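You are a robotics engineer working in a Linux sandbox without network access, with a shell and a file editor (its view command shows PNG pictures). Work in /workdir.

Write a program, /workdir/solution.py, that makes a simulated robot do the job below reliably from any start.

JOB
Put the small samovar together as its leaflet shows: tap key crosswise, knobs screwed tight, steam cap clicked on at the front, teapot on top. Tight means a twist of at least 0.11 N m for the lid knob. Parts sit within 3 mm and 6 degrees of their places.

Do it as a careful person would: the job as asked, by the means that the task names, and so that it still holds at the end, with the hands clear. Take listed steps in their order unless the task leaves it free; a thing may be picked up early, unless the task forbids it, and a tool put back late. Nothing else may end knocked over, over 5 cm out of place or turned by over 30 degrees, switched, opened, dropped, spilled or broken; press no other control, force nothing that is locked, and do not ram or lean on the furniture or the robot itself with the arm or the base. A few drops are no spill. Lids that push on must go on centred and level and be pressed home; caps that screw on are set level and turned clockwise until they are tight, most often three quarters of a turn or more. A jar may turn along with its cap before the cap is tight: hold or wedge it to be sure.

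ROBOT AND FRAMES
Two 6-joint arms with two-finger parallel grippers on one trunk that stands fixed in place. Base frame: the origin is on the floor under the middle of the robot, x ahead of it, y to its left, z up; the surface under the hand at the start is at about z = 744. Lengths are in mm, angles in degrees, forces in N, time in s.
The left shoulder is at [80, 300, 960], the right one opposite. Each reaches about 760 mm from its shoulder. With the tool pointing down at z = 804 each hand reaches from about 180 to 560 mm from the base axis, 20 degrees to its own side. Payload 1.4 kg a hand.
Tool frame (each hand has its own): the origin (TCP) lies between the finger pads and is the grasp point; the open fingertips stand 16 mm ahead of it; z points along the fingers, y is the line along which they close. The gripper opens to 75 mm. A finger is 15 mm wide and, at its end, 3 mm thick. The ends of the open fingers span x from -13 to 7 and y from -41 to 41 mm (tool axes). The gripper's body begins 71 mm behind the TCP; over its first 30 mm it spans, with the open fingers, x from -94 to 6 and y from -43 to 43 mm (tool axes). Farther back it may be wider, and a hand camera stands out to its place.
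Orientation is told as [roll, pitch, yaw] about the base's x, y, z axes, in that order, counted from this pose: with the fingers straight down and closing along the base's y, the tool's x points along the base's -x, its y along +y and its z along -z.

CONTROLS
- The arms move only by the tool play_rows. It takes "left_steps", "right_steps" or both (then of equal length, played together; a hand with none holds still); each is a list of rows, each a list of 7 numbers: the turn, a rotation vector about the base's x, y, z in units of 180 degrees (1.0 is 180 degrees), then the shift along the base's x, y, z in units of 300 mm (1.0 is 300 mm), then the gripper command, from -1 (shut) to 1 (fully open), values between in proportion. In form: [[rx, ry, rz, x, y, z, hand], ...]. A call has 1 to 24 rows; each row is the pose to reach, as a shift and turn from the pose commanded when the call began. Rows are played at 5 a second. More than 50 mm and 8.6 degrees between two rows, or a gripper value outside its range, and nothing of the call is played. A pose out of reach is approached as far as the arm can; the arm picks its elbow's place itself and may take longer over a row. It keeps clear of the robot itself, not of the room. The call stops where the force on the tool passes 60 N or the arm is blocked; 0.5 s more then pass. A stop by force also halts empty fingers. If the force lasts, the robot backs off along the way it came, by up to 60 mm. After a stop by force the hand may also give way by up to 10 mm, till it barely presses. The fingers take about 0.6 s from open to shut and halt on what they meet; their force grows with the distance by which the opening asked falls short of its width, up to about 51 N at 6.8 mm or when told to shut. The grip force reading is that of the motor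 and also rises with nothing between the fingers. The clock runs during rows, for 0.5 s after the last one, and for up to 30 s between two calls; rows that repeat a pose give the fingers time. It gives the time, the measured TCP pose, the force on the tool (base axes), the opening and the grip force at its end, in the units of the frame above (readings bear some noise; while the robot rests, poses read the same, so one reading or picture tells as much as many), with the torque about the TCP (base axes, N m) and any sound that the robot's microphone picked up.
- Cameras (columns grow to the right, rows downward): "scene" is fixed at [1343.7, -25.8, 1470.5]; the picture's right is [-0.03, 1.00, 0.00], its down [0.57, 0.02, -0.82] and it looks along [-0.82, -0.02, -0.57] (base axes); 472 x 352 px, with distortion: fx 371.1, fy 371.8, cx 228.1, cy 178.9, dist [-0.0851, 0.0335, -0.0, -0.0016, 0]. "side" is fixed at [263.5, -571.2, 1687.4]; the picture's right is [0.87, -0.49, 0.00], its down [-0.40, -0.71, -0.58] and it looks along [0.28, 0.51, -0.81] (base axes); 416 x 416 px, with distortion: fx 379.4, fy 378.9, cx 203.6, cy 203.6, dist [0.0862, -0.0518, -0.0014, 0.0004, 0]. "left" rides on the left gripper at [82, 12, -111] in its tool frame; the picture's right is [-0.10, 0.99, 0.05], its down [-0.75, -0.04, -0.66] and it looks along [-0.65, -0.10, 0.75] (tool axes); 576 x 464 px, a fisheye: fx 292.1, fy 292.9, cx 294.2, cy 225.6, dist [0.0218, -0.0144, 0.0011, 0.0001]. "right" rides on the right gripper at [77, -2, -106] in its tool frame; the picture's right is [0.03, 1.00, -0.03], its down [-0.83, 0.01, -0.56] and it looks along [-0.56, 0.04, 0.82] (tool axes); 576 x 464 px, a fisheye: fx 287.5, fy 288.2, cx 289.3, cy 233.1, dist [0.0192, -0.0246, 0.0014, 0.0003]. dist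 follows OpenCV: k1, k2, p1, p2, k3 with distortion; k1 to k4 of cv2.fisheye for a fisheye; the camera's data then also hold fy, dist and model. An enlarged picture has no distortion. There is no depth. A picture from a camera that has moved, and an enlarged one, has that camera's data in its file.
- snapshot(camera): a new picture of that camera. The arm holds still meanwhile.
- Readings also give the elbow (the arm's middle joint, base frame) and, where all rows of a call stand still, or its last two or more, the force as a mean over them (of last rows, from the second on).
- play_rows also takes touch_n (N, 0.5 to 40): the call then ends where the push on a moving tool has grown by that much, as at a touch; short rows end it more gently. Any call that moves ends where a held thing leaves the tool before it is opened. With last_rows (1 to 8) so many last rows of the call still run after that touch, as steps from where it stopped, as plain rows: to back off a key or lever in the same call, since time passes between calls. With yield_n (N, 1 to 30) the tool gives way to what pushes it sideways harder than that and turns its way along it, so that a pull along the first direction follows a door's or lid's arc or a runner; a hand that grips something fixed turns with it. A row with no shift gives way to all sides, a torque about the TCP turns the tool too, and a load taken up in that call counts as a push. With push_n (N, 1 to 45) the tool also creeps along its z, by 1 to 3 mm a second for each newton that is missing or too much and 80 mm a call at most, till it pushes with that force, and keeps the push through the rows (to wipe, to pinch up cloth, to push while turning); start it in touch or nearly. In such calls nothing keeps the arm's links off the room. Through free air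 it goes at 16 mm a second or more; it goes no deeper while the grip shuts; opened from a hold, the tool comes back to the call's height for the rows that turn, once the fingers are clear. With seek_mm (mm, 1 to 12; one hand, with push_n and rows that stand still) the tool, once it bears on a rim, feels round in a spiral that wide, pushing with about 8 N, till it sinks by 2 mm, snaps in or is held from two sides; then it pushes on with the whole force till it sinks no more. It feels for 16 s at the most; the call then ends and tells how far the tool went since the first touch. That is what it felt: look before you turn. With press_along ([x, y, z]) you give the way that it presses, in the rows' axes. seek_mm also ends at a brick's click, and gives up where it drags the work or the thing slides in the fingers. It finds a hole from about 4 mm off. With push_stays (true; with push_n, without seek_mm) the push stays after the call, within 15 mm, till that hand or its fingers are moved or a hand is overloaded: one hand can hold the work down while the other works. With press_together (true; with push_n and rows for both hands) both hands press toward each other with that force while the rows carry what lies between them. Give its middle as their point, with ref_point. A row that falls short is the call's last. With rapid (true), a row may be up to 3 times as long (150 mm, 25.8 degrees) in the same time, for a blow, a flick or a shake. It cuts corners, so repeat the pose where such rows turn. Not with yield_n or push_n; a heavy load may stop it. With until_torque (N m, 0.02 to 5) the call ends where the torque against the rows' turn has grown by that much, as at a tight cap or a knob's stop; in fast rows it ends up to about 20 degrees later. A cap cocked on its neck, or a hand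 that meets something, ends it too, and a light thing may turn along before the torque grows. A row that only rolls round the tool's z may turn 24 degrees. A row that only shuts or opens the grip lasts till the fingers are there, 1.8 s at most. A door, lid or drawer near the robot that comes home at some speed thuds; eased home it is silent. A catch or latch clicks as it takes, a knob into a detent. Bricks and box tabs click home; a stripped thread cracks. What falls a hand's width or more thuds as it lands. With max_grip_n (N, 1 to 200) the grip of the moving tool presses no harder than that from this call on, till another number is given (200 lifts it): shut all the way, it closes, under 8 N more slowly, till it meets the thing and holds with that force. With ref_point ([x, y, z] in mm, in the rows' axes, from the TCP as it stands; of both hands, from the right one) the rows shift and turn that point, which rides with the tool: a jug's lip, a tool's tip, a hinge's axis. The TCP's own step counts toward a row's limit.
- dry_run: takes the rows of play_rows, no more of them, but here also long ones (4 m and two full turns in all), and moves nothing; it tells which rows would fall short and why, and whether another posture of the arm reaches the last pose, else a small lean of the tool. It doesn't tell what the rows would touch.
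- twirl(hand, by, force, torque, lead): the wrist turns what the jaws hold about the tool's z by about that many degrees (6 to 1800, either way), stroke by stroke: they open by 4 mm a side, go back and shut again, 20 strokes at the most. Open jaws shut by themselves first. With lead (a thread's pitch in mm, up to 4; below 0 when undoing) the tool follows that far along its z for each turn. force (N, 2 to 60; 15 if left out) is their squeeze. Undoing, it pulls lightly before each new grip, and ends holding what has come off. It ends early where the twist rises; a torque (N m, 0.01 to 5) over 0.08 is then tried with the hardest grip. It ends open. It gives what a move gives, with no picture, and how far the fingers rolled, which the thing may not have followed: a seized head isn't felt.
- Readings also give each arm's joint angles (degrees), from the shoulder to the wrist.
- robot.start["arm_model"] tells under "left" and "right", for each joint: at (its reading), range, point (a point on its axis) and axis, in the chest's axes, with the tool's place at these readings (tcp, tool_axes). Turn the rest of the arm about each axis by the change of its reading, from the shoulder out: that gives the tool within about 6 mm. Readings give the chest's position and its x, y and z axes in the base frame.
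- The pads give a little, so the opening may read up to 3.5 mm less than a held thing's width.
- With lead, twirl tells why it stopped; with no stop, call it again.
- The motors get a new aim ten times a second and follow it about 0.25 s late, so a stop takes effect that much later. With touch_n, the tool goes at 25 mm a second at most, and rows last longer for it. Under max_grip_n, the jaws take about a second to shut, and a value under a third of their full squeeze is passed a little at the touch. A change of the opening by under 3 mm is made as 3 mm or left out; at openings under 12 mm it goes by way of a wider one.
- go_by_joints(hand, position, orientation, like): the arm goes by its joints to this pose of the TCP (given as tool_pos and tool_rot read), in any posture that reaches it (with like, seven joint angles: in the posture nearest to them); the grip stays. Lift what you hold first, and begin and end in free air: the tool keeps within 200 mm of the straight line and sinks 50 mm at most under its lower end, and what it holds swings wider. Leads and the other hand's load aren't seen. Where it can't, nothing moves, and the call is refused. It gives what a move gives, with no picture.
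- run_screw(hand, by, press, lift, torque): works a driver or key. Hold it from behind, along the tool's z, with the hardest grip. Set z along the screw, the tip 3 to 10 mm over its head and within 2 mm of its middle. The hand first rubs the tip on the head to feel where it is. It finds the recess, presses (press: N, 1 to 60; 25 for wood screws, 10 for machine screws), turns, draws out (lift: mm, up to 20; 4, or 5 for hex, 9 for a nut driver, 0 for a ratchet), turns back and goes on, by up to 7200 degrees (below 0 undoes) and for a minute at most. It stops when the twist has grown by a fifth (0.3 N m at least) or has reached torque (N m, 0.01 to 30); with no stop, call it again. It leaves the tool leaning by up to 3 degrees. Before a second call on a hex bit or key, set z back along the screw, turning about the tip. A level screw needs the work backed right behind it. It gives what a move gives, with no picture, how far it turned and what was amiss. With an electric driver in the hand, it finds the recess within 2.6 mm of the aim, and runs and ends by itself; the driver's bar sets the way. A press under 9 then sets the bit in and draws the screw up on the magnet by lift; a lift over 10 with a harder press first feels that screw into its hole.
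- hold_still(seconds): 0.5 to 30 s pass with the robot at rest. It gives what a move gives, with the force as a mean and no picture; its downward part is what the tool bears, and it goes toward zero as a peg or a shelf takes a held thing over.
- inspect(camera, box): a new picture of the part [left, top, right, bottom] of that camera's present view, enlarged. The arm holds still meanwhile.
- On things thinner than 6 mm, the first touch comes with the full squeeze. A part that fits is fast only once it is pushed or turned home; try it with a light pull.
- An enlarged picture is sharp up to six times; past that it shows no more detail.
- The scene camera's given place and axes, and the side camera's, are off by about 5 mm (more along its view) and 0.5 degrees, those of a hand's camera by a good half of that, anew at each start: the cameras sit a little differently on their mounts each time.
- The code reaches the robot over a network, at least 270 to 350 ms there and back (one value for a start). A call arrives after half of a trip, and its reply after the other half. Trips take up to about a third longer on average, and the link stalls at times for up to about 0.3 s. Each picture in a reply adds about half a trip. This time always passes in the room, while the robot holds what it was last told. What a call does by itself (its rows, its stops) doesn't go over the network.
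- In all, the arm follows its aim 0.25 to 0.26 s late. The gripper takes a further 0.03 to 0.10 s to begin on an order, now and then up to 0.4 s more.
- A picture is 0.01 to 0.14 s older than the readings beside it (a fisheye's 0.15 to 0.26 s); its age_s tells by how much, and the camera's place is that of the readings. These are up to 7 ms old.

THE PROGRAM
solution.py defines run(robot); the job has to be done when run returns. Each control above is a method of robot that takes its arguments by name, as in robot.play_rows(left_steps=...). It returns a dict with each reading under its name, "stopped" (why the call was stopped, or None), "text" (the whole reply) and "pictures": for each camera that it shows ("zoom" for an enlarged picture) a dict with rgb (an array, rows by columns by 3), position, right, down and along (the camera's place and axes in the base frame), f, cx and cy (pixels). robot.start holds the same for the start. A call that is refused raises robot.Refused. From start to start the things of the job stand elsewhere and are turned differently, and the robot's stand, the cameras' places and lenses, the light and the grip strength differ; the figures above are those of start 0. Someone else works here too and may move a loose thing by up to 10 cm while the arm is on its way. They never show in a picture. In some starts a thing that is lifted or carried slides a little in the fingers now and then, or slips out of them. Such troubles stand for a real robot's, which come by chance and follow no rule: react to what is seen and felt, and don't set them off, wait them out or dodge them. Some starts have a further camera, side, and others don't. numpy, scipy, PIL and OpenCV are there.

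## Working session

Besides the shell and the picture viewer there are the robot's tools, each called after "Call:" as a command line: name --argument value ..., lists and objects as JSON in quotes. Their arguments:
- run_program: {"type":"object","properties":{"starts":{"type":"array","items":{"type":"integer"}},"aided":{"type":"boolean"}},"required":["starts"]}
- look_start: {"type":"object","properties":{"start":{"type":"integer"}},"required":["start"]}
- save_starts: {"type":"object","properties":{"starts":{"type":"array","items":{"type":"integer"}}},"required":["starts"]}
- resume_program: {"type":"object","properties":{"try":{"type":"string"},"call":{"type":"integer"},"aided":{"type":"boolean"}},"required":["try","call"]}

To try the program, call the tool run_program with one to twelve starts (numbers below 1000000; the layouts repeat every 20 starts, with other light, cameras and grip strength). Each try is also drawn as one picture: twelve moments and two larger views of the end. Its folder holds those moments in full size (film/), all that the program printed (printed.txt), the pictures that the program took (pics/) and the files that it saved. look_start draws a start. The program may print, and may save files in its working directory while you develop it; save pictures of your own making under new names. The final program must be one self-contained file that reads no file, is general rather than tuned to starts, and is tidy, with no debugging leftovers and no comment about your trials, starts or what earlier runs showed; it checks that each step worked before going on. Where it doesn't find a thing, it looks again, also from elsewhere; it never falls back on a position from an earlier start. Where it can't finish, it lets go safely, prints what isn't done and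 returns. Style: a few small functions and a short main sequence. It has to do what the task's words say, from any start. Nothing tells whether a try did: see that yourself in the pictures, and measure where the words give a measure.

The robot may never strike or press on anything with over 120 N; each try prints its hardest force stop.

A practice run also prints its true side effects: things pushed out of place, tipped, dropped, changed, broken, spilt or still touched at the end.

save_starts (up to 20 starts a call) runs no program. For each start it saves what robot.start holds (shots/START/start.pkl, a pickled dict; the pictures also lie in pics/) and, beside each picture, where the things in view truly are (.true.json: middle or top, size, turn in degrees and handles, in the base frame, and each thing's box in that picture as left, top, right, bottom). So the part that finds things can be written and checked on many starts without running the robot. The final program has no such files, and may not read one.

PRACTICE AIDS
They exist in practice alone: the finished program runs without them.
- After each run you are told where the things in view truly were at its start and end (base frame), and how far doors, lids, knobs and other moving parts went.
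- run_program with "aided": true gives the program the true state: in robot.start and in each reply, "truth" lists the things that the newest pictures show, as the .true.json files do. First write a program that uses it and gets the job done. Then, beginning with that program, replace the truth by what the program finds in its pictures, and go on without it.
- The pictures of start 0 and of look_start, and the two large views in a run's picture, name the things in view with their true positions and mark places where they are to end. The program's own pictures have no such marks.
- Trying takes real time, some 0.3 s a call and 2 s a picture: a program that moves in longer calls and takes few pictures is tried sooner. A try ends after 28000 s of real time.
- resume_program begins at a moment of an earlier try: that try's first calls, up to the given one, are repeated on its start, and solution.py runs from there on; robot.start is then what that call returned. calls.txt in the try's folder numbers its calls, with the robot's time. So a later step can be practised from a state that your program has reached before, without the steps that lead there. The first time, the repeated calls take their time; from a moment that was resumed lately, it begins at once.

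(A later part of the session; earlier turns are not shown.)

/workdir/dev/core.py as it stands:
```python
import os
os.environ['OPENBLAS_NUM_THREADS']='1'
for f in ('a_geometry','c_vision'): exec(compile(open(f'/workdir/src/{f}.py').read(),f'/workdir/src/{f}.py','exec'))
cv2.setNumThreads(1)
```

```bash
cd /workdir; cat dev/models.py; cat dev/params.json
```

```text
import sys; sys.path.insert(0,'/workdir/dev')
from core import *
import json
P0=dict(
 knob=dict(r0=8.5,z1=12,r1=11.72,z2=16.5,z3=30.5,r2=7.2,z4=34.2,rb=4,z5=34.8,rh=3.1,rc=4.1),
 cap=dict(r=9.37,z1=14,r2=2,z2=18.75),
 key=dict(r0=3.8,z0=3.5,r1=5.7,z1=20,rc=9.3,z2=23.5,rn=4,t=3.1,zb=25.5,xa=14,za=37,xb=16.2,zc=42,xc=13.3,zd=52.5,ze=57.8,hx=7.3,hz=42.3,hz2=50,hr=3),
 lid=dict(R=70.3,z1=6,z2=8.5,zm=12.5,rg=33,rg2=32.2,zg2=14.2,zg=14.5,rc=23.5,zc=14.6,zt=32,ri=21.3,rb=19.9,sx=51.5,sr=2.9,sz=23.5,vy=48,vr=5.5,vz=21,vh=3),
 crown=dict(r0=26,z1=17,R=36,z2=28,zt=38,ra=32.5,rb=30.5,zb=36,zl=31.5,rl=27,rm=21.5,zm=17,ri=20,zi=15.5),
 pot=dict(zb=15,zc=25,zd=35,ze=44,r0=28,z0=7,ra=26,rb=34.5,rc=38.3,rd=37.5,re=32.5,zn=50,rn=23.4,zt=60,rr=21.2,ri=19,rs=38.3,zs=27,ss=6.3,
          hx1=28,hz1=48,hx2=45,hz2=51,hx3=56,hz3=44,hx4=57,hz4=28,hx5=49,hz5=19,hx6=34,hz6=18,hr=4,sx1=35,sz1=22,sx2=51,sz2=28,sx3=57,sz3=42,sx4=61,sz4=55,sr1=7.5,sr2=5.5,sr3=4.2,sr4=3),
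 potlid=dict(r0=18.3,z1=7,R=23.4,z2=9.3,zm=13.5,rk0=5,zk0=16,rk=7.5,zk1=23,zk2=26.5,rk3=4,zt=30),
 body=dict(zt=150,R=72.5,Ri=66,zr=143,Rw=71.5,rb3=70,rb2=63,rb1=47,zn1=43,rn=27,zn0=30,rf=46,zp=17,rc=19,zc=199,rct=17.5,rcd=16,hw=54,zp0=12,
           ty=100,tr=11.5,tz=85,tz1=57,tr1=9,tz0=52,thc=7,th=6,pz=71,pr=6.5,sy=127,sr=4.5,sz=48,hx=97.5,hz=138,hr=8,hl=28,zb1=135,zb2=103),
)
def knob(p): return Shape(Lathe([(0,11),(p.rh,11,0),(p.rh,1),(p.rc,0),(p.r0,0),(p.r0,p.z1,1),(p.r1,p.z2,0),(p.r1,p.z3),(p.r2,p.z4),(p.rb,p.z4,0),(p.rb,p.z5),(0,p.z5)]))
def cap(p): return Shape(Lathe([(0,0),(p.r,0),(p.r,p.z1),(p.r2,p.z2,0),(0,p.z2)]))
def key(p):
    side=[(p.xa,p.za),(p.xb,p.zc),(p.xc,p.zd)]
    poly=[(0,p.zb),(0,p.ze)]+side+[(-x,z) for x,z in side]
    return Shape(Lathe([(0,0),(p.r0,0),(p.r1,p.z0,0),(p.r1,p.z1),(p.rc,p.z1),(p.rc,p.z2),(p.rn,p.z2),(p.rn,p.zb+4,0),(0,p.zb+4)]),
                 Hull([(x,y,z) for x,z in poly for y in (-p.t,p.t)]))
def lid(p):
    return Shape(Lathe([(p.rb,p.zc-3,0),(62,5,0),(62,0,0),(65,0),(65,p.z1,0),(p.R,p.z1),(p.R,p.z2),(52,p.zm,0),(p.rg,p.zg,1),(p.rg2,p.zg2,1),(p.rc,p.zc,0),(p.rc,p.zt),(p.ri,p.zt),(p.rb,p.zt-1.4)],sides=64),
      marks=[*[Lathe([(0,11),(p.sr,11,0),(p.sr,p.sz-p.sc,0),(p.sr2,p.sz),(0,p.sz)],(s*p.sx,0,0),sides=20) for s in(-1,1)],
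      Lathe([(0,12),(p.vr,12,0),(p.vr,p.vz-p.vc,0),(p.vr2,p.vz,1),(p.vh,p.vz,1),(0,p.vz)],(0,-p.vy,0),sides=24)])
def crown(p): return Shape(Lathe([(p.ri,0),(p.r0,0),(p.r0,p.z1),(p.R,p.z2),(p.R,p.zt),(p.ra,p.zt),(p.rb,p.zb),(p.rb,p.zl,0),(p.rl,p.zl),(p.rm,p.zm),(p.ri,p.zi,1)],sides=48))
P0['pot'].update(ea=38.5,eb=27.5,ez=27.5,zr=58.5,r2=22.5,z1=8.)
def pot(p):
    spots=[]
    for k in range(10):
        a=np.radians(36*k); d=np.array([np.cos(a),np.sin(a),0]); spots.append(Lathe([(0,-1),(p.ss,0,1),(0,0.3)],d*p.rs+p.zs*UP,d,16))
    a0,a1=np.arcsin((p.z1-p.ez)/p.eb),np.arccos(p.rn/p.ea)
    belly=[(p.ea*np.cos(a),p.ez+p.eb*np.sin(a),int(a==a1)) for a in np.linspace(a0,a1,9)]
    return Shape(Lathe([(0,0),(p.r0,0),(p.r0,p.z0,1),*belly,(p.rn,p.zr,1),(p.r2,p.zt,0),(p.rr,p.zt,1),(p.ri,p.zt-.8,1),(p.ri,48,None),(0,48)],sides=48),marks=[*spots,
      *tube([(getattr(p,f'hx{i}'),0,getattr(p,f'hz{i}'),p.hr) for i in range(1,7)]),*tube([(-getattr(p,f'sx{i}'),0,getattr(p,f'sz{i}'),getattr(p,f'sr{i}')) for i in range(1,5)])])
def potlid(p): return Shape(Lathe([(0,0),(p.r0,0),(p.r0,p.z1),(p.R,p.z1),(p.R,p.z2),(14,p.zm,0),(p.rk0,p.zk0,1),(p.rk,p.zk1,1),(p.rk,p.zk2),(p.rk3,p.zt),(0,p.zt)]))
P0['body']=dict(zt=150,R=72.5,Ri=66,zr=143,Rw=70.5,rb3=69,zb3=88,rb2=62,zb2=66,rb1=46,zb1=50,zn1=43,rn=26,zn0=32,rf=46,zp=17,zf=19,rc=19,zc=199.2,rct=17.5,zct=197,rcd=16,hw=54,zp0=12,
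   ty=100,tr=11.4,tz=85,tz1=59,tr1=9,tz0=55,thc=7.2,th=6,thz=84,pz=73,pr=6,cr=7.1,cy=84,sy=128,sr=4.7,sz=51,dy=116.5,dr=5.8,hx=97.3,hz=138,hr=8.2,hl=28,ba=103,bb=134,Rb=72,bw=1.2,zi=84,fx=46,fr=10.5)
def body(p):
    band=lambda z:[(p.Rw,z-1,0),(p.Rb,z,1),(p.Rw,z+p.bw,1)]
    bend=[(0,-p.dy-(p.sy-p.dy)*np.sin(a),p.pz-(p.sy-p.dy)*(1-np.cos(a)),p.sr) for a in np.radians([0,30,60,90])]
    return Shape(Lathe([(0,p.zp-1),(p.rf,p.zp-1,0),(p.rf,p.zf),(p.rn+4,p.zn0-5,0),(p.rn,p.zn0,1),(p.rn,p.zn1,1),(p.rb1,p.zb1,0),(p.rb2,p.zb2,0),(p.rb3,p.zb3,0),*band(p.ba),*band(p.bb),(p.Rw,p.zt),(p.Ri,p.zt),(p.Ri,p.zi+15,0),(50,p.zi,0),(0,p.zi)],sides=64),
      Lathe([(0,79),(p.rc,79,0),(p.rc,p.zct,0),(p.rct,p.zc),(p.rcd,p.zc,1),(0,p.zc)]),
      marks=[box((-p.hw,p.hw),(-p.hw,p.hw),(p.zp0,p.zp)),
      Lathe([(0,p.tz0),(p.tr1,p.tz0),(p.tr1,p.tz1,0),(p.tr,p.tz1),(p.tr,p.tz),(p.thc,p.tz),(p.th,p.thz),(p.th,62,0),(0,62)],(0,-p.ty,0)),
      rod((0,-58,p.pz),(0,-p.cy-1,p.pz),p.pr,ends=0),rod((0,-p.cy,p.pz),(0,-p.ty+8,p.pz),p.cr),rod((0,-p.ty-8,p.pz),(0,-p.dy,p.pz),p.dr),
      *tube(bend),Lathe([(0,p.sz),(p.sr,p.sz),(p.sr,bend[-1][2],0),(0,bend[-1][2])],(0,-p.sy,0),sides=24),
      *[rod((s*p.hx,-p.hl,p.hz),(s*p.hx,p.hl,p.hz),p.hr) for s in(-1,1)]])
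from types import SimpleNamespace as NS
def params():
    P={k:dict(v) for k,v in P0.items()}
    if os.path.exists('/workdir/dev/params.json'):
        for k,v in json.load(open('/workdir/dev/params.json')).items():
            if k in P: P[k].update({a:b for a,b in v.items() if a in P[k]})
    return P
def build(n,p): return globals()[n](NS(**p))
NAME=dict(knob='lid knob',cap='steam cap',key='tap key',lid='small samovar lid',crown='samovar crown',pot='spotted teapot',potlid='spotted teapot lid',body='small samovar')
def true_poses(n,t,shape):
    c=np.array(t['centre'],float)
    if t.get('tilt',0)<3:
        R=rot(t['yaw']*UP); off={'body':[0,-29.5,0],'pot':[-1.5,0,0]}.get(n,[0,0,0]); p=c-R@off; p[2]=t['foot_top_z'][0]
        return [pose(R,p)]
    o=[]
    for a in range(0,360,15):
        for r in ([0] if n!='key' else [0,90]):
            R=rot(a*UP)@rot([0,t['tilt'],0])@rot(r*UP); o.append(pose(R,c-R@shape.centre))
    return o
def draw(pic,items,crop=None,size=480):
    k=size/max(pic.rgb.shape[:2]); im=cv2.resize(pic.rgb,None,fx=k,fy=k,interpolation=cv2.INTER_AREA if k<1 else cv2.INTER_CUBIC)
    for shape,T in items:
        P,W=outline(pic,shape,T,350)
        if not len(P): continue
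        off,tr,_=pull(pic,T,P,W,1.0)
        for q,t in zip(pic.project(apply(T,P)),tr):
            cv2.circle(im,tuple(int(x) for x in np.round(((q+.5)*k-.5)*16)),14,(0,255,0) if t>.3 else (255,0,255),-1,cv2.LINE_AA,4)
    return im
P0['fingers']=dict(za=15.5,xa=4.5,ba=-5,ta=2.5, zb=-9,xb=6.6,bb=-29,tb=6,ib=1, xc=6.8,bc=-47,tc=12,ic=3, xd=7,td=20.5)
def fingers(p,opening=75):
    L=[(p.za,p.xa,p.ba,p.ta,0),(p.zb,p.xb,p.bb,p.tb,p.ib),(-28,p.xc,p.bc,p.tc,p.ic),(-52,p.xd,-88,p.td,8)]
    S=[]
    for s in(-1,1):
        for a,b in zip(L,L[1:]):
            S.append(Hull([(x,s*(opening/2+y),z) for z,x0,x1,t,i in(a,b) for x,y in((x0,0),(x0,t),(x1,t),(x1,i))]))
    sh=Shape(*S,bulk=[box((-94,7),(-opening/2-21,opening/2+21),(-66,-53))]); e=sh.edges
    keep=(abs(e[:,2]-e[:,5])>1)|(e[:,2]>p.za-.1)
    keep&=np.einsum('ij,ij->i',e[:,6:9],e[:,9:12])<.95
    sh.edges=e[keep]
    return sh
def build(n,p,*a): return globals()[n](NS(**p),*a)
def blockers(e):
    if e['cam'] not in HANDS: return []
    h=e['cam']; T=pose(Rotation.from_euler('xyz',e['st'][h+'_tool_rot'],degrees=True).as_matrix()@np.diag([-1.,1,-1]),e['st'][h+'_tool_pos'])
    return [(build('fingers',params()['fingers'],e['st'][h+'_opening']),T)]

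P0['board']=dict(X=105,Y=135,w=6,rx=51,ry=-89,R=16.4,rc=7.5,rb=6.3)
def board(p,ring=0):
    S=[box((-p.X,p.X),(-p.Y,p.Y),(0,9)),*[box((s*p.X,s*(p.X-p.w)),(-p.Y,p.Y),(8,12)) for s in(-1,1)]]
    if ring: S.append(Lathe([(p.rb,8,0),(p.R,8,0),(p.R,30),(p.rc,30),(p.rb,28.8)],(p.rx,p.ry,0),sides=32))
    return Shape(*S)
def joint(p,which):
    d=vars(p); L,B=(f(NS(**{k[2:]:v for k,v in d.items() if k[:2]==c})) for f,c in((lid,'l.'),(body,'b.')))
    if which=='lid': return L
    if which=='body': return B
    if which=='covered': return Shape(*B.plain,marks=B.marked,bulk=[Placed(s,shift(z=d['l.seat'])) for s in L.solids])
    return Shape(*L.plain,*[Placed(s,shift(z=-d['l.seat'])) for s in B.plain],marks=L.marked)
P0['lid'].update(seat=145.5,sc=1.,sr2=2.,vr2=4.3,vc=1.2)
{"fingers": {"za": 15.5, "xa": 4.209, "ba": -7.432, "ta": 2.923, "zb": -14.02, "xb": 6.6, "bb": -31.652, "tb": 6.361, "ib": 0.499, "xc": 6.8, "bc": -47.0, "tc": 11.959, "ic": 3.0, "xd": 7.0, "td": 21.642}, "body": {"zt": 151.877, "R": 70.32, "Ri": 63.432, "zr": 147.0, "Rw": 70.258, "rb3": 69.839, "zb3": 86.199, "rb2": 62.381, "zb2": 65.244, "rb1": 45.108, "zb1": 50.675, "zn1": 43.0, "rn": 26.847, "zn0": 30.371, "rf": 45.987, "zp": 17.568, "zf": 17.564, "rc": 18.922, "zc": 199.0, "rct": 16.99, "zct": 195.648, "rcd": 15.761, "hw": 53.842, "zp0": 11.327, "ty": 102.044, "tr": 11.541, "tz": 85.594, "tz1": 61.485, "tr1": 8.801, "tz0": 55.883, "thc": 7.278, "th": 6.275, "thz": 84.465, "pz": 72.626, "pr": 5.986, "cr": 7.082, "cy": 86.982, "sy": 129.871, "sr": 4.607, "sz": 49.257, "dy": 117.694, "dr": 5.378, "hx": 98.262, "hz": 135.966, "hr": 7.164, "hl": 24.901, "ba": 107.373, "bb": 137.324, "Rb": 71.412, "bw": 0.872, "zi": 84.0, "fx": 46.0, "fr": 10.5}, "knob": {"r0": 8.346, "z1": 11.827, "r1": 11.3, "z2": 16.744,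 "z3": 30.581, "r2": 6.889, "z4": 34.544, "rb": 3.841, "z5": 35.366, "rh": 3.249, "rc": 4.272}, "cap": {"r": 9.37, "z1": 13.845, "r2": 3.103, "z2": 18.758}, "key": {"r0": 4.215, "z0": 3.199, "r1": 5.928, "z1": 20.0, "rc": 9.405, "z2": 23.205, "rn": 3.663, "t": 3.024, "zb": 23.953, "xa": 14.891, "za": 37.573, "xb": 16.402, "zc": 41.859, "xc": 13.212, "zd": 52.659, "ze": 57.8, "hx": 7.3, "hz": 42.3, "hz2": 50.0, "hr": 3.0}, "lid": {"R": 70.3, "z1": 6.0, "z2": 9.028, "zm": 12.5, "rg": 33.521, "rg2": 32.294, "zg2": 14.024, "zg": 14.162, "rc": 24.407, "zc": 13.912, "zt": 30.985, "ri": 21.535, "rb": 20.019, "sx": 52.713, "sr": 2.808, "sz": 22.948, "vy": 47.886, "vr": 5.401, "vz": 21.104, "vh": 2.885, "seat": 146.039, "sc": 1.409, "sr2": 1.983, "vr2": 4.473, "vc": 0.941}, "crown": {"r0": 24.652, "z1": 15.937, "R": 36.0, "z2": 28.762, "zt": 37.873, "ra": 32.407, "rb": 30.391, "zb": 35.774, "zl": 30.956, "rl": 26.442, "rm": 21.5, "zm": 17.0, "ri": 21.34, "zi": 15.826}, "pot": {"zb": 16.332, "zc": 25.123, "zd": 35.157, "ze": 41.624, "r0": 27.79, "z0": 7.919, "ra": 26.481, "rb": 35.581, "rc": 39.072, "rd": 36.748, "re": 34.003, "zn": 48.756, "rn": 23.269, "zt": 60.226, "rr": 21.733, "ri": 19.137, "rs": 38.188, "zs": 29.541, "ss": 5.675, "hx1": 28.73, "hz1": 45.546, "hx2": 47.967, "hz2": 49.639, "hx3": 57.218, "hz3": 44.37, "hx4": 57.716, "hz4": 29.478, "hx5": 47.344, "hz5": 20.606, "hx6": 33.375, "hz6": 17.624, "hr": 3.689, "sx1": 34.08, "sz1": 21.958, "sx2": 50.577, "sz2": 29.758, "sx3": 54.217, "sz3": 41.799, "sx4": 57.704, "sz4": 54.34, "sr1": 5.987, "sr2": 4.816, "sr3": 4.229, "sr4": 3.46, "ea": 38.991, "eb": 27.051, "ez": 27.395, "zr": 58.928, "r2": 22.368, "z1": 8.0}, "potlid": {"r0": 19.127, "z1": 7.165, "R": 23.4, "z2": 9.193, "zm": 13.5, "rk0": 5.548, "zk0": 15.772, "rk":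 7.393, "zk1": 23.674, "zk2": 27.039, "rk3": 3.927, "zt": 30.129}}
```

```bash
cd /workdir; cat src/d_arm.py src/e_world.py
```

```text
# ---------------------------------------------------------------- arms

DOWN = np.diag([-1.0, 1.0, -1.0])
LIMITS = np.array([[-148, -88, 24, -88, 2, -118], [173, 118, 175, 88, 178, 118]])
UPPER_ARM, FOREARM, WRIST, HAND_LENGTH, HAND_OFFSET = 264.0, 252.2, 74.0, 166.3, 44.0
STIFFNESS = np.radians([80, 80, 80, 10, 10, 10]) * 1000  # N mm per degree
QUIVER = np.array([0.35, 0.85, -0.85, -1.1, 0.5, 0.4])  # degrees that shake each joint free of its friction
WIDE_OPEN = 75.0
FINGERTIP = np.array([3.5, 0, 15.5])  # the corner that is lowest when the fingers lean forward


def aimed(bearing, lean, at=(0, 0, 0)):
    """A tool pose with level jaws, whose fingers point down and lean forward by lean toward a bearing."""
    return pose(rot(bearing * UP) @ rot([0, -lean, 0]) @ DOWN, at)


def posture(base, T):
    """For tool poses T of the arm at base: the degrees left to the nearest joint limit, the places of the elbow and
    the wrist's two hinges, and the axes of the wrist's three joints."""
    x, z = T[..., :3, 0], T[..., :3, 2]
    hinge = T[..., :3, 3] - HAND_OFFSET * x - HAND_LENGTH * z - base
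    out = unit(hinge * [1, 1, 0])
    across = np.cross(UP, out)
    pitch = np.arctan2(-z[..., 2], (z * out).sum(-1))
    ahead = out * np.cos(pitch)[..., None] - UP * np.sin(pitch)[..., None]
    wrist = hinge - WRIST * ahead
    r, h = (wrist * out).sum(-1) - 20, wrist[..., 2]
    bend = np.arccos(np.clip((r * r + h * h - UPPER_ARM ** 2 - FOREARM ** 2) / (2 * UPPER_ARM * FOREARM), -1, 1))
    lift = np.arctan2(h, r) + np.arctan2(FOREARM * np.sin(bend), UPPER_ARM + FOREARM * np.cos(bend))
    elbow = out * (20 + UPPER_ARM * np.cos(lift))[..., None] + UP * (UPPER_ARM * np.sin(lift))[..., None]
    pin = np.cross(across, ahead)
    roll = np.arctan2((np.cross(pin, x) * z).sum(-1), (pin * x).sum(-1))
    swivel = np.arctan2(out[..., 1], out[..., 0]) * -np.sign(base[1])
    sway = np.arcsin(np.clip((z * across).sum(-1), -1, 1))
    joints = np.degrees(np.stack([swivel, -lift, bend, pitch + lift - bend, sway, roll], -1)) + [0, 90, 13.8, -13.8, 90, 0]
    room = np.minimum((joints - LIMITS[0]) * [1, 1, 0.5, 1, 1, 1], LIMITS[1] - joints).min(-1)
    return room, base + np.stack([elbow, wrist, hinge], -2), np.stack([across, pin, z], -1)


def joint_axes(base, T):
    """A point on each joint's axis, and the axes, from the shoulder out."""
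    _, (elbow, wrist, hinge), axes = posture(base, T)
    across, pin, z = axes.T
    points = [base, base + 20 * np.cross(across, UP), elbow, wrist, hinge, hinge]
    return np.array(points), np.array([UP, across, across, across, pin, z])


def bent(base, T, angles):
    """A tool pose after the joints have turned on by some angles."""
    for point, axis, angle in reversed(list(zip(*joint_axes(base, T), angles))):
        T = about(point, angle * axis) @ T
    return T


def yielding(base, T, point, force):
    """By how many degrees the soft joints give way when the tool exerts a force at a point."""
    points, axes = joint_axes(base, T)
    return (np.cross(point - points, force) * axes).sum(1) / STIFFNESS


def glide(poses, base, length=8.0, angle=2.0):
    """Closely spaced poses through the given ones. The tool turns about the upright as the arm's joints allow."""
    path = [poses[0]]
    for A, B in zip(poses, poses[1:]):
        middle = heading(A[:3, 3] + B[:3, 3] - 2 * base)
        turn = wrap(heading(B[:, 1]) - 90 - middle) - wrap(heading(A[:, 1]) - 90 - middle)
        rest = rotvec(rot(-turn * UP) @ B[:3, :3] @ A[:3, :3].T)
        count = int(max(norm(B[:3, 3] - A[:3, 3]) / length, np.hypot(turn, norm(rest)) / angle)) + 1
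        share = np.arange(1, count + 1)[:, None] / count
        stretch = np.tile(np.eye(4), (count, 1, 1))
        stretch[:, :3, :3] = rot(share * turn * UP) @ rot(share * rest) @ A[:3, :3]
        stretch[:, :3, 3] = A[:3, 3] + share * (B[:3, 3] - A[:3, 3])
        path += list(stretch)


class Arm:
    """One arm with its camera. Its pose is the motors' reading, put right by what its pictures have shown."""

    def __init__(self, robot, hand, sounds):
        self.robot, self.hand, self.sounds = robot, hand, sounds
        self.side = 1 if hand == "left" else -1
        self.shoulder = np.array([60.0, 300.0 * self.side, 960.0])
        self.offset, self.slack, self.doubt = np.zeros(3), np.zeros(6), np.diag([0, 0.8, 0.8, 2.5, 2, 2.5]) ** 2
        self.held, self.hold, self.width, self.grip, self.knows_errors = None, None, 0.0, WIDE_OPEN, False
        self.take_in(robot.start)
        self.aim, self.sag, self.push = self.read, np.zeros(6), np.zeros(3)
        self.lens = Lens(robot.snapshot(camera=hand)["pictures"][hand])
        self.mount = self.told_mount = inv(self.read) @ self.lens.pose
        self.finger_match = 0.15
        self.find_fingers()

    def find_fingers(self):
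        """Puts the camera's place on the hand right by where it sees the fingers."""
        picture = self.look(self.pose[:3, 3], 58)
        (shape, T), = picture.blockers
        picture.blockers = []
        fit = fit_near(picture, shape, [T], 10, [3, 3, 3, 0.2, 0.2, 0.2], grain=0.015)
        if fit.match > self.finger_match:
            self.mount, self.finger_match = inv(fit.pose) @ T @ self.mount, fit.match

    def take_in(self, reply):
        turn = Rotation.from_euler("xyz", reply[f"{self.hand}_tool_rot"], degrees=True).as_matrix()
        self.read = pose(turn @ DOWN, reply[f"{self.hand}_tool_pos"])
        self.opening, self.reply = reply[f"{self.hand}_opening"], reply

    @property
    def base(self):
        return self.shoulder + self.offset

    @property
    def pose(self):
        return shift(*self.offset) @ bent(self.shoulder, self.read, self.slack)

    def aim_for(self, T, push):
        """The pose to command, so that the soft joints bring the tool to T, bear the held thing and push with a force."""
        point, force = apply(T, FINGERTIP), push
        if self.held:
            point, force = (T @ self.hold)[:3, 3], push + self.held.weight * UP * (not self.held.seated)
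        return moved(shift(*-self.offset) @ bent(self.base, T, yielding(self.base, T, point, force) - self.slack), self.sag)

    @property
    def twist(self):
        """The torque (N m) against a clockwise turn about the upright."""
        return self.reply[f"{self.hand}_moment"][2]

    @property
    def load(self):
        """The force (N) with which the tool presses down."""
        return self.reply[f"{self.hand}_force"][2]

    def learn_level(self, up, spread):
        """Learns the joints' errors from a direction that was seen and is known to be the upright."""
        axes, before = joint_axes(self.shoulder, self.read)[1].T[:2], self.pose
        self.doubt = self.doubt + np.diag([0, 0, 0, 0.02, 0.02, 0.02])
        error, weight = rotvec(swing(up, UP))[:2], np.linalg.inv(axes @ self.doubt @ axes.T + spread)
        if error @ weight @ error < 12:
            gain = self.doubt @ axes.T @ weight
            self.slack, self.doubt = self.slack + gain @ error, self.doubt - gain @ axes @ self.doubt
            self.offset = self.offset - gap(before, self.pose)[:3]

    def play(self, aims, **options):
        """Commands poses, one to a row."""
        steps = np.array([gap(self.aim, T) for T in aims])
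        rows = np.c_[steps[:, 3:] / 180, steps[:, :3] / 300, np.full(len(aims), 2 * self.grip / WIDE_OPEN - 1)]
        self.take_in(self.robot.play_rows(**{f"{self.hand}_steps": rows.tolist()}, **options))
        cut_short = self.reply["stopped"] or "out of reach" * ("out of reach" in self.reply["text"])
        self.aim, self.push = (self.read, np.zeros(3)) if cut_short else (aims[-1], self.push)
        self.sounds += re.findall("snap|pop", " ".join(re.findall("heard:.*", self.reply["text"])))
        if self.held and self.opening < 0.4 * self.width:
            self.held.lose(self.pose[:3, 3])
            self.held = None
            raise Trouble("it has slipped out of the fingers")
        if cut_short:
            raise Trouble(f"the {self.hand} arm has stopped short: {cut_short}")

    def rows(self, path, pace, push=np.zeros(3)):
        """The aims that take up a push and lead along a path by up to pace mm a row, with a gentle start and end."""
        ramp, self.push = np.linspace(self.push, push, int(norm(push - self.push) / 2) + 1)[1:], push
        aims = [self.aim] + [self.aim_for(path[0], force) for force in ramp] + [self.aim_for(T, push) for T in path]
        sizes = [gap(A, B) for A, B in zip(aims, aims[1:])]
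        way = np.r_[0, np.cumsum([max(norm(s[:3]) / pace, norm(s[3:]) / min(pace, 7.5), 1e-6) for s in sizes])]
        speeds = np.ones(int(way[-1]) + 2)
        speeds[[0, -1]] = 0.5
        marks = np.interp(np.cumsum(speeds) / speeds.sum() * way[-1], way, np.arange(len(way)))
        return [moved(aims[k], sizes[k] * (m - k)) for m in marks for k in [min(int(m), len(sizes) - 1)]]

    def follow(self, path, pace):
        rows = self.rows(path, pace)
        for first in range(0, len(rows), 22):
            self.play(rows[first:first + 22])

    def move(self, T):
        self.follow(glide([self.pose, T], self.base), 9)

    def creep(self, *path, push=np.zeros(3)):
        """Moves slowly along a short path. A fading quiver of the joints brings the tool to rest in spite of their friction."""
        rows = self.rows(path, 5, push)
        rows += [rows[-1]] * 13
        rows = [bent(self.shoulder, T, QUIVER * (-1) ** k * min(k / 15, 1)) for k, T in enumerate(rows[::-1])][::-1]
        for last in range((len(rows) - 1) % 24 + 1, len(rows) + 1, 24):
            self.play(rows[max(last - 24, 0):last])

    def ease(self):
        """Takes back any push."""
        self.follow([self.pose], 7)

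    def settle(self, T, within=0.7):
        """Moves to a pose close by and learns by how much the soft joints fall short. Tells whether the way was free."""
        before = self.sag
        for _ in range(5):
            self.creep(T)
            error = gap(self.pose, T)
            if norm(error[:2]) < within and abs(error[2]) < 1.3 * within and norm(error[3:]) < within:
                break
            self.sag = self.sag + error * (0.9 if norm(error[:3]) > 2 else 0.6)
            if norm((self.sag - before)[:3]) > 14:
                self.sag = before
                self.ease()
                return False
        return True

    def lower(self, T, beyond):
        """Lowers the tool to a pose, or up to some way beyond it, till it is held up. Gives the height that is left."""
        height = gap(T, self.pose)[2]
        while height > -beyond and gap(T, self.pose)[2] < height + 3:
            height = max(height - 4.5, -beyond)
            self.creep(raised(T, height))
        return gap(T, self.pose)[2]

    def set_grip(self, opening, **options):
        before, self.grip = self.grip, float(np.clip(opening, 0, WIDE_OPEN))
        if options or self.grip != before:
            self.play([self.aim], **options)

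    def look(self, point, radius):
        """An enlarged picture of a ball, which knows where the camera and the fingers are."""
        picture = enlarge(self.robot, self.hand, self.lens, apply(inv(self.pose @ self.mount), point), radius)
        self.read = picture.pose @ inv(self.told_mount)
        picture.pose = self.pose @ self.mount
        picture.blockers = [(fingers(round(self.opening)), self.pose)]
        return picture


# ---------------------------------------------------------------- things and where they are

BOARD_TOP = 9.0
TINTS = {"brass": lambda r, g, b: b < 0.62 * r,
         "dark": lambda r, g, b: (g < 125) & (b > 0.55 * r) & (b < 1.35 * r + 8),
         "white": lambda r, g, b: (g > 70) & (b > 0.55 * r) & (b < 1.3 * r),
         "blue": lambda r, g, b: (b > 1.1 * r + 8) & (b > g)}


class Thing:
    """A thing on the table.

    period: the turn after which it looks the same, 0 if it is round; tilts: the ways it may lie; home: where to look
    first; grips: (height on its axis, width, turns about the axis) at which it may be taken; parent and seat: its place
    in the finished samovar; depth: how far it sinks into that place.
    """

    def __init__(self, name, shape, tint, period=0, tilts=(0,), home=None, grips=(), parent=None, seat=None, depth=0.0):
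        self.name, self.shape, self.tint, self.period, self.tilts, self.home = name, shape, tint, period, tilts, home
        self.grips, self.parent, self.seat, self.depth = grips, parent, seat, depth
        self.pose, self.sure, self.seated, self.tight, self.done = None, False, False, False, False
        self.last_near, self.not_at, self.failures, self.turned = [], [], 0, 0
        self.squeeze, self.rest, self.weight, self.turn_tolerance, self.loose_fit = 30.0, 0.0, 0.15, 3.5, False
        self.pad_depths = (9, 13) if len(tilts) > 1 else (9,)

    @property
    def centre(self):
        return apply(self.pose, self.shape.centre)

    @property
    def goal(self):
        return self.parent.pose @ self.seat

    def lose(self, place):
        """Notes that it has gone missing near a place."""
        self.pose, self.seated, self.sure, self.turned, self.last_near = None, False, False, 0, [place]

    def unspun(self, T, before):
        """A new pose; if the thing is round, without a turn about its axis from the pose before."""
        return T if self.period else pose(swing(before[:3, 2], T[:3, 2]) @ before[:3, :3], T[:3, 3])

    def resting(self, tilt, turn, place):
        """Its pose when it lies on a surface with its middle over a place."""
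        R = rot(turn * UP) @ rot([tilt, 0, 0])
        middle = R @ self.shape.core.centre
        return pose(R, place - np.r_[middle[:2], (self.shape.corners @ R[2]).min() * (tilt > 0)])


class Bench:
    """The robot, the table's height and all things on the table."""

    def __init__(self, robot):
        self.robot, self.level, self.rng = robot, 744.0, np.random.default_rng(0)
        self.sounds = []
        self.arms = [Arm(robot, hand, self.sounds) for hand in HANDS]
        self.fixed = {name: Lens(data) for name, data in robot.start["pictures"].items() if name not in HANDS}
        self.views = {}
        round_about, flats = np.arange(0, 360, 10), np.arange(15, 360, 30)
        self.body = Thing("samovar", BODY, "brass", 360)
        left, right = self.boards = [Thing("lid board", RING_BOARD, "blue", 360), Thing("teapot board", BOARD, "blue", 180)]
        self.key = Thing("tap key", KEY, "brass", 180, (0, 100), left, [(43, 6, (0, 180)), (43, 33, (90, 270))],
                         self.body, shift(0, -102.1, 65.6), 20)
        self.lid = Thing("lid", LID, "brass", 360, (0,), left, [(25.5, 49, flats)], self.body, shift(z=PAR['lid']['seat']), 54)
        self.knobs = [Thing(f"lid knob {k + 1}", KNOB, "dark", 0, (0, 90), left, [(24, 22.6, round_about)],
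                            self.lid, shift(x, 0, 13), 10) for k, x in enumerate((-52.6, 52.6))]
        self.cap = Thing("steam cap", CAP, "brass", 0, (0, 90), right, [(11.5, 18.7, round_about)],
                         self.lid, shift(0, -48, 13), 8)
        self.crown = Thing("crown", CROWN, "brass", 0, (0,), right, [(36, 72, round_about)], self.lid, shift(z=31), 23)
        self.pot = Thing("teapot", POT, "white", 360, (0,), right, [(59, 46, flats)], self.lid, shift(z=62), 7)
        self.pot_lid = Thing("teapot lid", POT_LID, "white", 0, (0, 127), right, [(26, 14.8, round_about)],
                             self.pot, shift(z=53), 7)
        for small in (*self.knobs, self.cap):
            small.squeeze, small.rest = 200.0, 3.75
        self.lid.weight, self.crown.weight, self.pot.weight = 1.7, 0.5, 0.9
        self.crown.loose_fit = self.pot.loose_fit = self.pot_lid.loose_fit = True
        self.lid.turn_tolerance = 2.2
        self.parts = [self.key, self.lid, *self.knobs, self.cap, self.crown, self.pot, self.pot_lid]

    @property
    def clicked(self):
        """Whether the steam cap was heard to snap on, and not to pop off again."""
        return self.sounds[-1:] == ["snap"]

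    def holder(self, thing):
        return next((arm for arm in self.arms if arm.held is thing), None)

    def standing(self, but=()):
        """The things whose places are known and that no hand holds."""
        return [t for t in (self.body, *self.boards, *self.parts)
                if t.pose is not None and t not in but and not self.holder(t)]

    def obstacles(self, but=(), with_boards=True):
        """Shapes and poses of all that the arms keep clear of."""
        found = [(t.shape, t.pose) for t in self.standing(but) if with_boards or t not in self.boards]
        if not with_boards and self.boards[0].pose is not None:
            found.append((RING, self.boards[0].pose))
        return found + [(TRUNK, np.eye(4))]

    def free_places(self, thing, count=5):
        """Points on a board or on the table near a thing that are far from all other things and from the boards' edges."""
        grid = thing.centre + [(x, y, 0) for x in range(-120, 121, 15) for y in range(-120, 121, 15)]
        grid[:, 2] = [self.floor(p) for p in grid]
        flat = [all(self.floor(p + step) == p[2] for step in 24 * np.r_[np.eye(3), -np.eye(3)]) for p in grid]
        grid = grid[np.array(flat) & (grid[:, 0] > 270)]
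        space = np.min([shape.distance(apply(inv(T), grid + 15 * UP), 60)
                        for shape, T in self.obstacles([thing], with_boards=False)], 0)
        merit, places = np.minimum(space, 60) - 0.15 * norm(grid - thing.centre, axis=1), []
        for point in grid[np.argsort(-merit)]:
            if len(places) < count and all(norm(point - p) > 45 for p in places):
                places.append(point)
        return places

    def floor(self, point):
        """The height of the board or table under a point."""
        on_board = any((abs(apply(inv(b.pose), [*point[:2], self.level])[:2]) < [105, 135]).all()
                       for b in self.boards if b.pose is not None)
        return self.level + BOARD_TOP * on_board

    def grounded(self, thing, T, eye):
        """A pose moved along the line of sight till the thing rests on what is under it."""
        line = apply(T, thing.shape.centre) - eye
        drop = self.floor(eye + line) - apply(T, thing.shape.corners)[:, 2].min()
        return shift(*(line * drop / line[2])) @ T if thing.grips else T

    def update(self, thing, T):
        """Notes a thing's new pose; the parts that sit on it go along."""
        for part in self.parts:
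            if part.seated and part.parent is thing:
                self.update(part, T @ inv(thing.pose) @ part.pose)
        thing.pose = T

    def stack(self, thing):
        """The other things that make up the samovar, if this one is part of it."""
        members = [self.body] + [part for part in self.parts if part.seated]
        return [t for t in self.standing([thing]) if t in members and thing in members]

    def figure(self, thing):
        """The shape of a thing with the parts that are fast on it, hidden in part by the rest of the samovar."""
        plain, marks, bulk = list(thing.shape.plain), list(thing.shape.marked), []
        for other in self.stack(thing):
            solids = [Placed(solid, inv(thing.pose) @ other.pose) for solid in other.shape.solids]
            shown = other.done and other.parent is thing is self.lid
            (bulk if not shown else plain if other is self.crown else marks).extend(solids)
        shape = Shape(*plain, marks=marks, bulk=bulk)
        for whole, own in ((shape, thing.shape), (shape.core, thing.shape.core)):
            whole.centre, whole.radius = own.centre, own.radius
        return shape

    def blocked(self, picture, thing):
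        """The picture, told which loose things may hide this one."""
        view = copy.copy(picture)
        view.blockers = picture.blockers + [(a.held.shape, a.pose @ a.hold) for a in self.arms if a.held not in (None, thing)]
        view.riders = len(view.blockers)
        view.blockers += [(t.shape, t.pose) for t in self.standing([thing, *self.boards, *self.stack(thing)])]
        return view
```

```bash
cd /workdir; cat src/f_plan.py
```

```text
# ---------------------------------------------------------------- planning

LEANS = np.arange(-70, 101, 5)
PLAY = 14.0
TRUNK = Shape(box((-130, 150), (-420, 420), (880, 920)), rod((0, 0, 900), (0, 0, 1500), 45),
              *[rod((60, y, 900), (60, y, 1020), 55) for y in (-300, 300)])


@lru_cache(None)
def hand_balls(opening):
    """Rows of (x, y, z, radius) that cover the hand, with a margin that grows away from the fingertips."""
    balls = [(-44, 0, z, 35) for z in (-100, -133, -166)] + [(x, 5, -122, 12) for x in (0, 25, 50, 70)] + [(88, 5, -116, 21)]
    balls += [(x, y * max(27, opening / 2 + 5), -69, 19) for x in (-78, -44, -10) for y in (-1, -0.33, 0.33, 1)]
    for z, back, thick, count in [(14, -7, 3, 3), (8, -12, 4, 3), (0, -19, 5, 4), (-13, -30, 7, 4), (-28, -47, 12, 4),
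                                  (-46, -80, 19, 5)]:
        balls += [(x, side * (opening + thick) / 2, z, thick / 2)
                  for x in np.linspace(back + thick / 2, 5.5 - thick / 2, count) for side in (-1, 1)]
    balls = np.array(balls, float)
    balls[:, 3] += 0.03 * norm(balls[:, :3], axis=1)
    return balls


def distance_of(points, radii, obstacles):
    """For each row of balls: how far the nearest one is from the obstacles, up to 30 mm."""
    result = np.full(points.shape[:2], 30.0)
    for shape, T in obstacles:
        near = np.nonzero(norm(points - apply(T, shape.centre), axis=2) < shape.radius + 30 + radii)
        if len(near[0]):
            distance = shape.distance(apply(inv(T), points[near]), 75) - radii[near[1]]
            result[near] = np.minimum(result[near], distance)
    return result.min(1)


def clearance(bench, arm, poses, opening, obstacles, load=None):
    """For each tool pose: how far the arm and its load keep from the obstacles, and how far from the table."""
    balls = hand_balls(round(opening))
    if load:
        balls = np.vstack([balls, np.c_[apply(arm.hold, load.shape.balls[:, :3]), load.shape.balls[:, 3]]])
    points = balls[:, :3] @ poses[:, :3, :3].transpose(0, 2, 1) + poses[:, None, :3, 3]
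    links = [[0.75, 0.25, 0], [0.5, 0.5, 0], [0.25, 0.75, 0], [0, 1, 0], [0, 0.5, 0.5]] @ posture(arm.base, poses)[1]
    points, radii = np.concatenate([points, links], 1), np.r_[balls[:, 3], np.full(5, 42.0)]
    return np.c_[distance_of(points, radii, obstacles), (points[..., 2] - radii).min(1) - bench.level]


def route(bench, arm, goal):
    """A clear path from the tool to a goal, through poses drawn at random where the straight way is barred."""
    obstacles, rng = bench.obstacles(), bench.rng
    if arm.held is bench.key and not bench.lid.seated:
        obstacles.append((Shape(rod((0, 0, 100), (0, 0, 500), 50)), bench.body.pose))

    def apart(poses, T):
        cosine = ((poses[..., :3, :3] * T[:3, :3]).sum((-1, -2)) - 1) / 2
        return np.hypot(norm(poses[..., :3, 3] - T[:3, 3], axis=-1), 120 * np.arccos(np.clip(cosine, -1, 1)))

    def margins(poses):
        return np.c_[clearance(bench, arm, poses, arm.opening, obstacles, arm.held), posture(arm.base, poses)[0]]

    def free(poses):
        near_ends = [m - 1.5 + apart(poses, T)[:, None] * [0.12, 0.25, 0.02] for m, T in zip(at_ends, ends)]
        return (margins(poses) >= np.minimum(np.minimum(*near_ends), [18, 75, 4])).all(1)

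    def drawn():
        T, spread = straight[int(np.clip(rng.uniform(-0.3, 1.3), 0, 0.999) * len(straight))], rng.uniform(15, 110)
        at = T[:3, 3] + spread * (rng.normal(size=3) + 0.7 * UP)
        if rng.random() < 0.3:
            return aimed(heading(at - arm.base) + rng.normal(0, 25), rng.uniform(10, 70), at)
        return pose(T[:3, :3] @ rot([0, rng.normal(0, 0.2 * spread), 0]), at)

    ends = np.array([arm.pose, goal])
    at_ends, straight = margins(ends), glide(ends, arm.base)
    if free(straight).all():
        return straight
    for count in (150, 500):
        nodes = np.array([drawn() for _ in range(count)])
        nodes = np.concatenate([ends, nodes[free(nodes)]])
        to_go, queue, reached = apart(nodes, goal), [(0.0, 0.0, 0, [])], set()
        for _ in range(5 * count):
            while queue and queue[0][2] in reached:
                heapq.heappop(queue)
            if not queue:
                break
            _, length, k, before = heapq.heappop(queue)
            if before and not free(glide(nodes[[before[-1], k]], arm.base, 12, 5)).all():
                continue
            if k == 1:
                return glide(nodes[before + [k]], arm.base)
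            reached.add(k)
            for i, step in enumerate(apart(nodes, nodes[k])):
                heapq.heappush(queue, (length + step + 1.3 * to_go[i], length + step, i, before + [k]))
    raise Trouble("no clear way for the arm")


@lru_cache(None)
def grasps(thing):
    """The kinds of grasp, as rows of (width, lean, cost), and for each kind the tool's poses in the thing's frame."""
    kinds, poses = [], []
    for (height, width, turns), depth, lean in itertools.product(thing.grips, thing.pad_depths, LEANS):
        kinds.append((width, lean, ((lean - 25) / 40) ** 2 + (depth - thing.pad_depths[0]) / 3))
        poses.append([aimed(turn, lean, height * UP) @ shift(1.5, 0, -depth) for turn in turns])
    if len(thing.tilts) > 1 and not thing.period:  # lying, it may also be taken by its two ends
        for side in (-90, 90):
            kinds.append((2 * thing.shape.centre[2], 90, 2))
            poses.append([spin(turn) @ pose(rot([side, 0, 0]) @ DOWN, thing.shape.centre) @ shift(1.5, 0, -10) for turn in turns])
    return np.array(kinds), np.array(poses)


def backed_off(T, width, distance):
    """Tool poses drawn back from a grasp: sideways where the thing leaves the fingers no play, else up and back."""
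    way = UP - T[..., :3, 2] if width + PLAY / 2 < WIDE_OPEN else 0.5 * UP + unit(T[..., :3, 0] * [1, 1, 0])
    T = T.copy()
    T[..., :3, 3] += distance * unit(way)
    return T


def vantage(T, width):
    """The tool poses from which a hand looks at a thing before and after a grasp."""
    return raised(backed_off(T, width, 55), 15)


def awkwardness(bench, arm, thing, T, tools, width, rise):
    """How awkward it is to come to a thing at pose T, or to raise it from there, with each of some tool poses."""
    stops = np.stack([tools, backed_off(tools, width, 22), vantage(tools, width), raised(tools, rise)], 1)
    room = posture(arm.base, stops)[0].min(1)
    floor = min(apply(T, thing.shape.corners)[:, 2].min(), bench.level + BOARD_TOP) - bench.level
    opening, cost = min(width + PLAY, WIDE_OPEN), np.full(len(tools), np.inf)
    usable = np.flatnonzero((room > 3) & (abs(tools[:, 2, 1]) < 0.6))
    usable = usable[clearance(bench, arm, tools[usable], opening, [])[:, 1] > floor - 1]
    if len(usable):
        others = bench.obstacles([thing])
        near = clearance(bench, arm, tools[usable], opening, others + [(thing.shape, T)]) - [0, floor - 2]
        usable, near = usable[near.min(1) > -4], near.min(1)[near.min(1) > -4]
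        far = clearance(bench, arm, stops[usable, 1:].reshape(-1, 4, 4), opening, others)[:, 0].reshape(-1, 3)
        clear = np.minimum(near, (far - [1, 6, 1]).min(1))
        sideways = wrap(heading(tools[usable, :3, 1].T) - 90 - heading(T[:3, 3] - arm.base))
        cost[usable] = (np.maximum(20 - room[usable], 0) / 11) ** 2 + (np.maximum(5 - clear, 0) / 3) ** 2 + (sideways / 90) ** 2
        spot, eyes = apply(T, (thing.depth + 3) * UP), (tools[usable] @ arm.mount)[:, None, :3, 3]
        sight = spot + np.linspace(0.2, 0.8, 9)[:, None] * (eyes - spot)
        cost[usable] += np.clip((8 - distance_of(sight, np.zeros(9), others)) / 4, 0, 4)
    return cost


def grasp_costs(bench, thing, T, rise):
    """The awkwardness of each grasp of a thing at pose T, by arm, kind and turn."""
    kinds, poses = grasps(thing)
    costs = np.zeros((2, *poses.shape[:2]))
    for (k, arm), width in itertools.product(enumerate(bench.arms), set(kinds[:, 0])):
        tools = T @ poses[kinds[:, 0] == width]
        cost = awkwardness(bench, arm, thing, T, tools.reshape(-1, 4, 4), width, rise)
        costs[k, kinds[:, 0] == width] = cost.reshape(tools.shape[:2])
    return costs


class Move:
    """One carrying of a thing: the arm, its grasp and the grasp's width, and the stopover it leads to, if any."""

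    def __init__(self, bench, thing, taking, leaving, stopover=None):
        kinds, poses = grasps(thing)
        costs = taking + (leaving if thing.period == 360 else leaving.min(2, keepdims=True)) + kinds[:, 2:]
        costs = costs + thing.failures * np.random.default_rng(thing.failures).uniform(0, 2, (2, len(kinds), 1))
        arm, kind, turn = np.unravel_index(costs.argmin(), costs.shape)
        self.cost, self.arm, self.grasp, self.width = costs.min(), bench.arms[arm], poses[kind, turn], kinds[kind, 0]
        self.lean, self.stopover = kinds[kind, 1], stopover


def stopovers(bench, thing):
    """Poses in which a thing may be set down for a new grasp."""
    standing, balls = thing.pose[2, 2] > 0.98, thing.shape.balls
    middle = apply(thing.pose, thing.shape.core.centre)
    places = [np.r_[middle[:2], bench.floor(middle)]] if standing and thing.period == 360 else bench.free_places(thing)
    poses = [thing.resting(0, turn, place) for place in places for turn in range(0, thing.period or 1, 30) if thing is not bench.key]
    if not standing:
        poses += [thing.resting(tilt, turn, place) for tilt in thing.tilts[1:2] for place in places[:2] for turn in range(0, 360, 30)]
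    others = bench.obstacles([thing], with_boards=False)
    poses = [T for T in poses if distance_of(apply(T, balls[:, :3])[None], balls[:, 3], others)[0] > 3]
    if thing is bench.key:
        poses += [thing.goal @ spin(turn) for turn in (-90, -60, -30, 30, 60)]
    return poses


def plan(bench, thing):
    """The next move of a part: to its seat, or to the first of up to two stopovers if no one grasp suits both ends."""
    def cheapest(costs, stops):
        moves = [Move(bench, thing, costs, there + onward + 3, T) for T, there, onward in stops]
        return min([Move(bench, thing, costs, seating)] + moves, key=lambda move: move.cost)

    taking, seating = grasp_costs(bench, thing, thing.pose, 30), grasp_costs(bench, thing, thing.goal, thing.depth + 25)
    best = cheapest(taking, [])
    if best.cost > 7:
        stops = [(T, grasp_costs(bench, thing, T, 30), np.inf) for T in stopovers(bench, thing)]
        for _ in range(2):
            stops = [(T, there, cheapest(there, [s for s in stops if s[2] < 40]).cost) for T, there, _ in stops]
        best = cheapest(taking, stops)
    if best.cost > 45:
        raise Trouble("no grasp is in reach")
    return best


def plan_turn(bench, thing):
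    """The grasp by which a seated part is best turned a little."""
    costs = grasp_costs(bench, thing, thing.pose, 0)
    return Move(bench, thing, costs, np.zeros_like(costs))


def plan_strokes(bench, knob):
    """The grasp from which a knob is best turned clockwise, with the angle of a stroke."""
    costs, moves = grasp_costs(bench, knob, knob.pose, 0), []
    for sweep in (40, 60, 90, 120, 150):
        ahead = [np.roll(costs, k, 2) for k in range(sweep // 10 + 1)]
        moves.append(Move(bench, knob, 0.7 * costs + np.mean(ahead, 0) + 0.3 * np.max(ahead, 0) + 360 / sweep, np.zeros_like(costs)))
        moves[-1].sweep = sweep
    return min(moves, key=lambda move: move.cost)


def steadying(bench, thing, force):
    """A push on a part that points into the samovar's foot, so that it keeps the samovar from sliding and tipping."""
    return force * unit(0.3 * (bench.body.pose[:3, 3] - thing.centre) - 130 * UP)


def plan_press(bench, cap):
    """The grasp in which the joints give way least when the cap is pressed hard."""
    costs = grasp_costs(bench, cap, cap.pose, 0)
    for k, kind, turn in np.argwhere(costs < 30):
        base, tool = bench.arms[k].base, cap.pose @ grasps(cap)[1][kind, turn]
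        angles = yielding(base, tool, cap.centre, steadying(bench, cap, 40))
        costs[k, kind, turn] += (norm(angles) / 10) ** 2 + max(8 - posture(base, bent(base, tool, angles))[0], 0)
    return Move(bench, cap, costs, np.zeros_like(costs))
```

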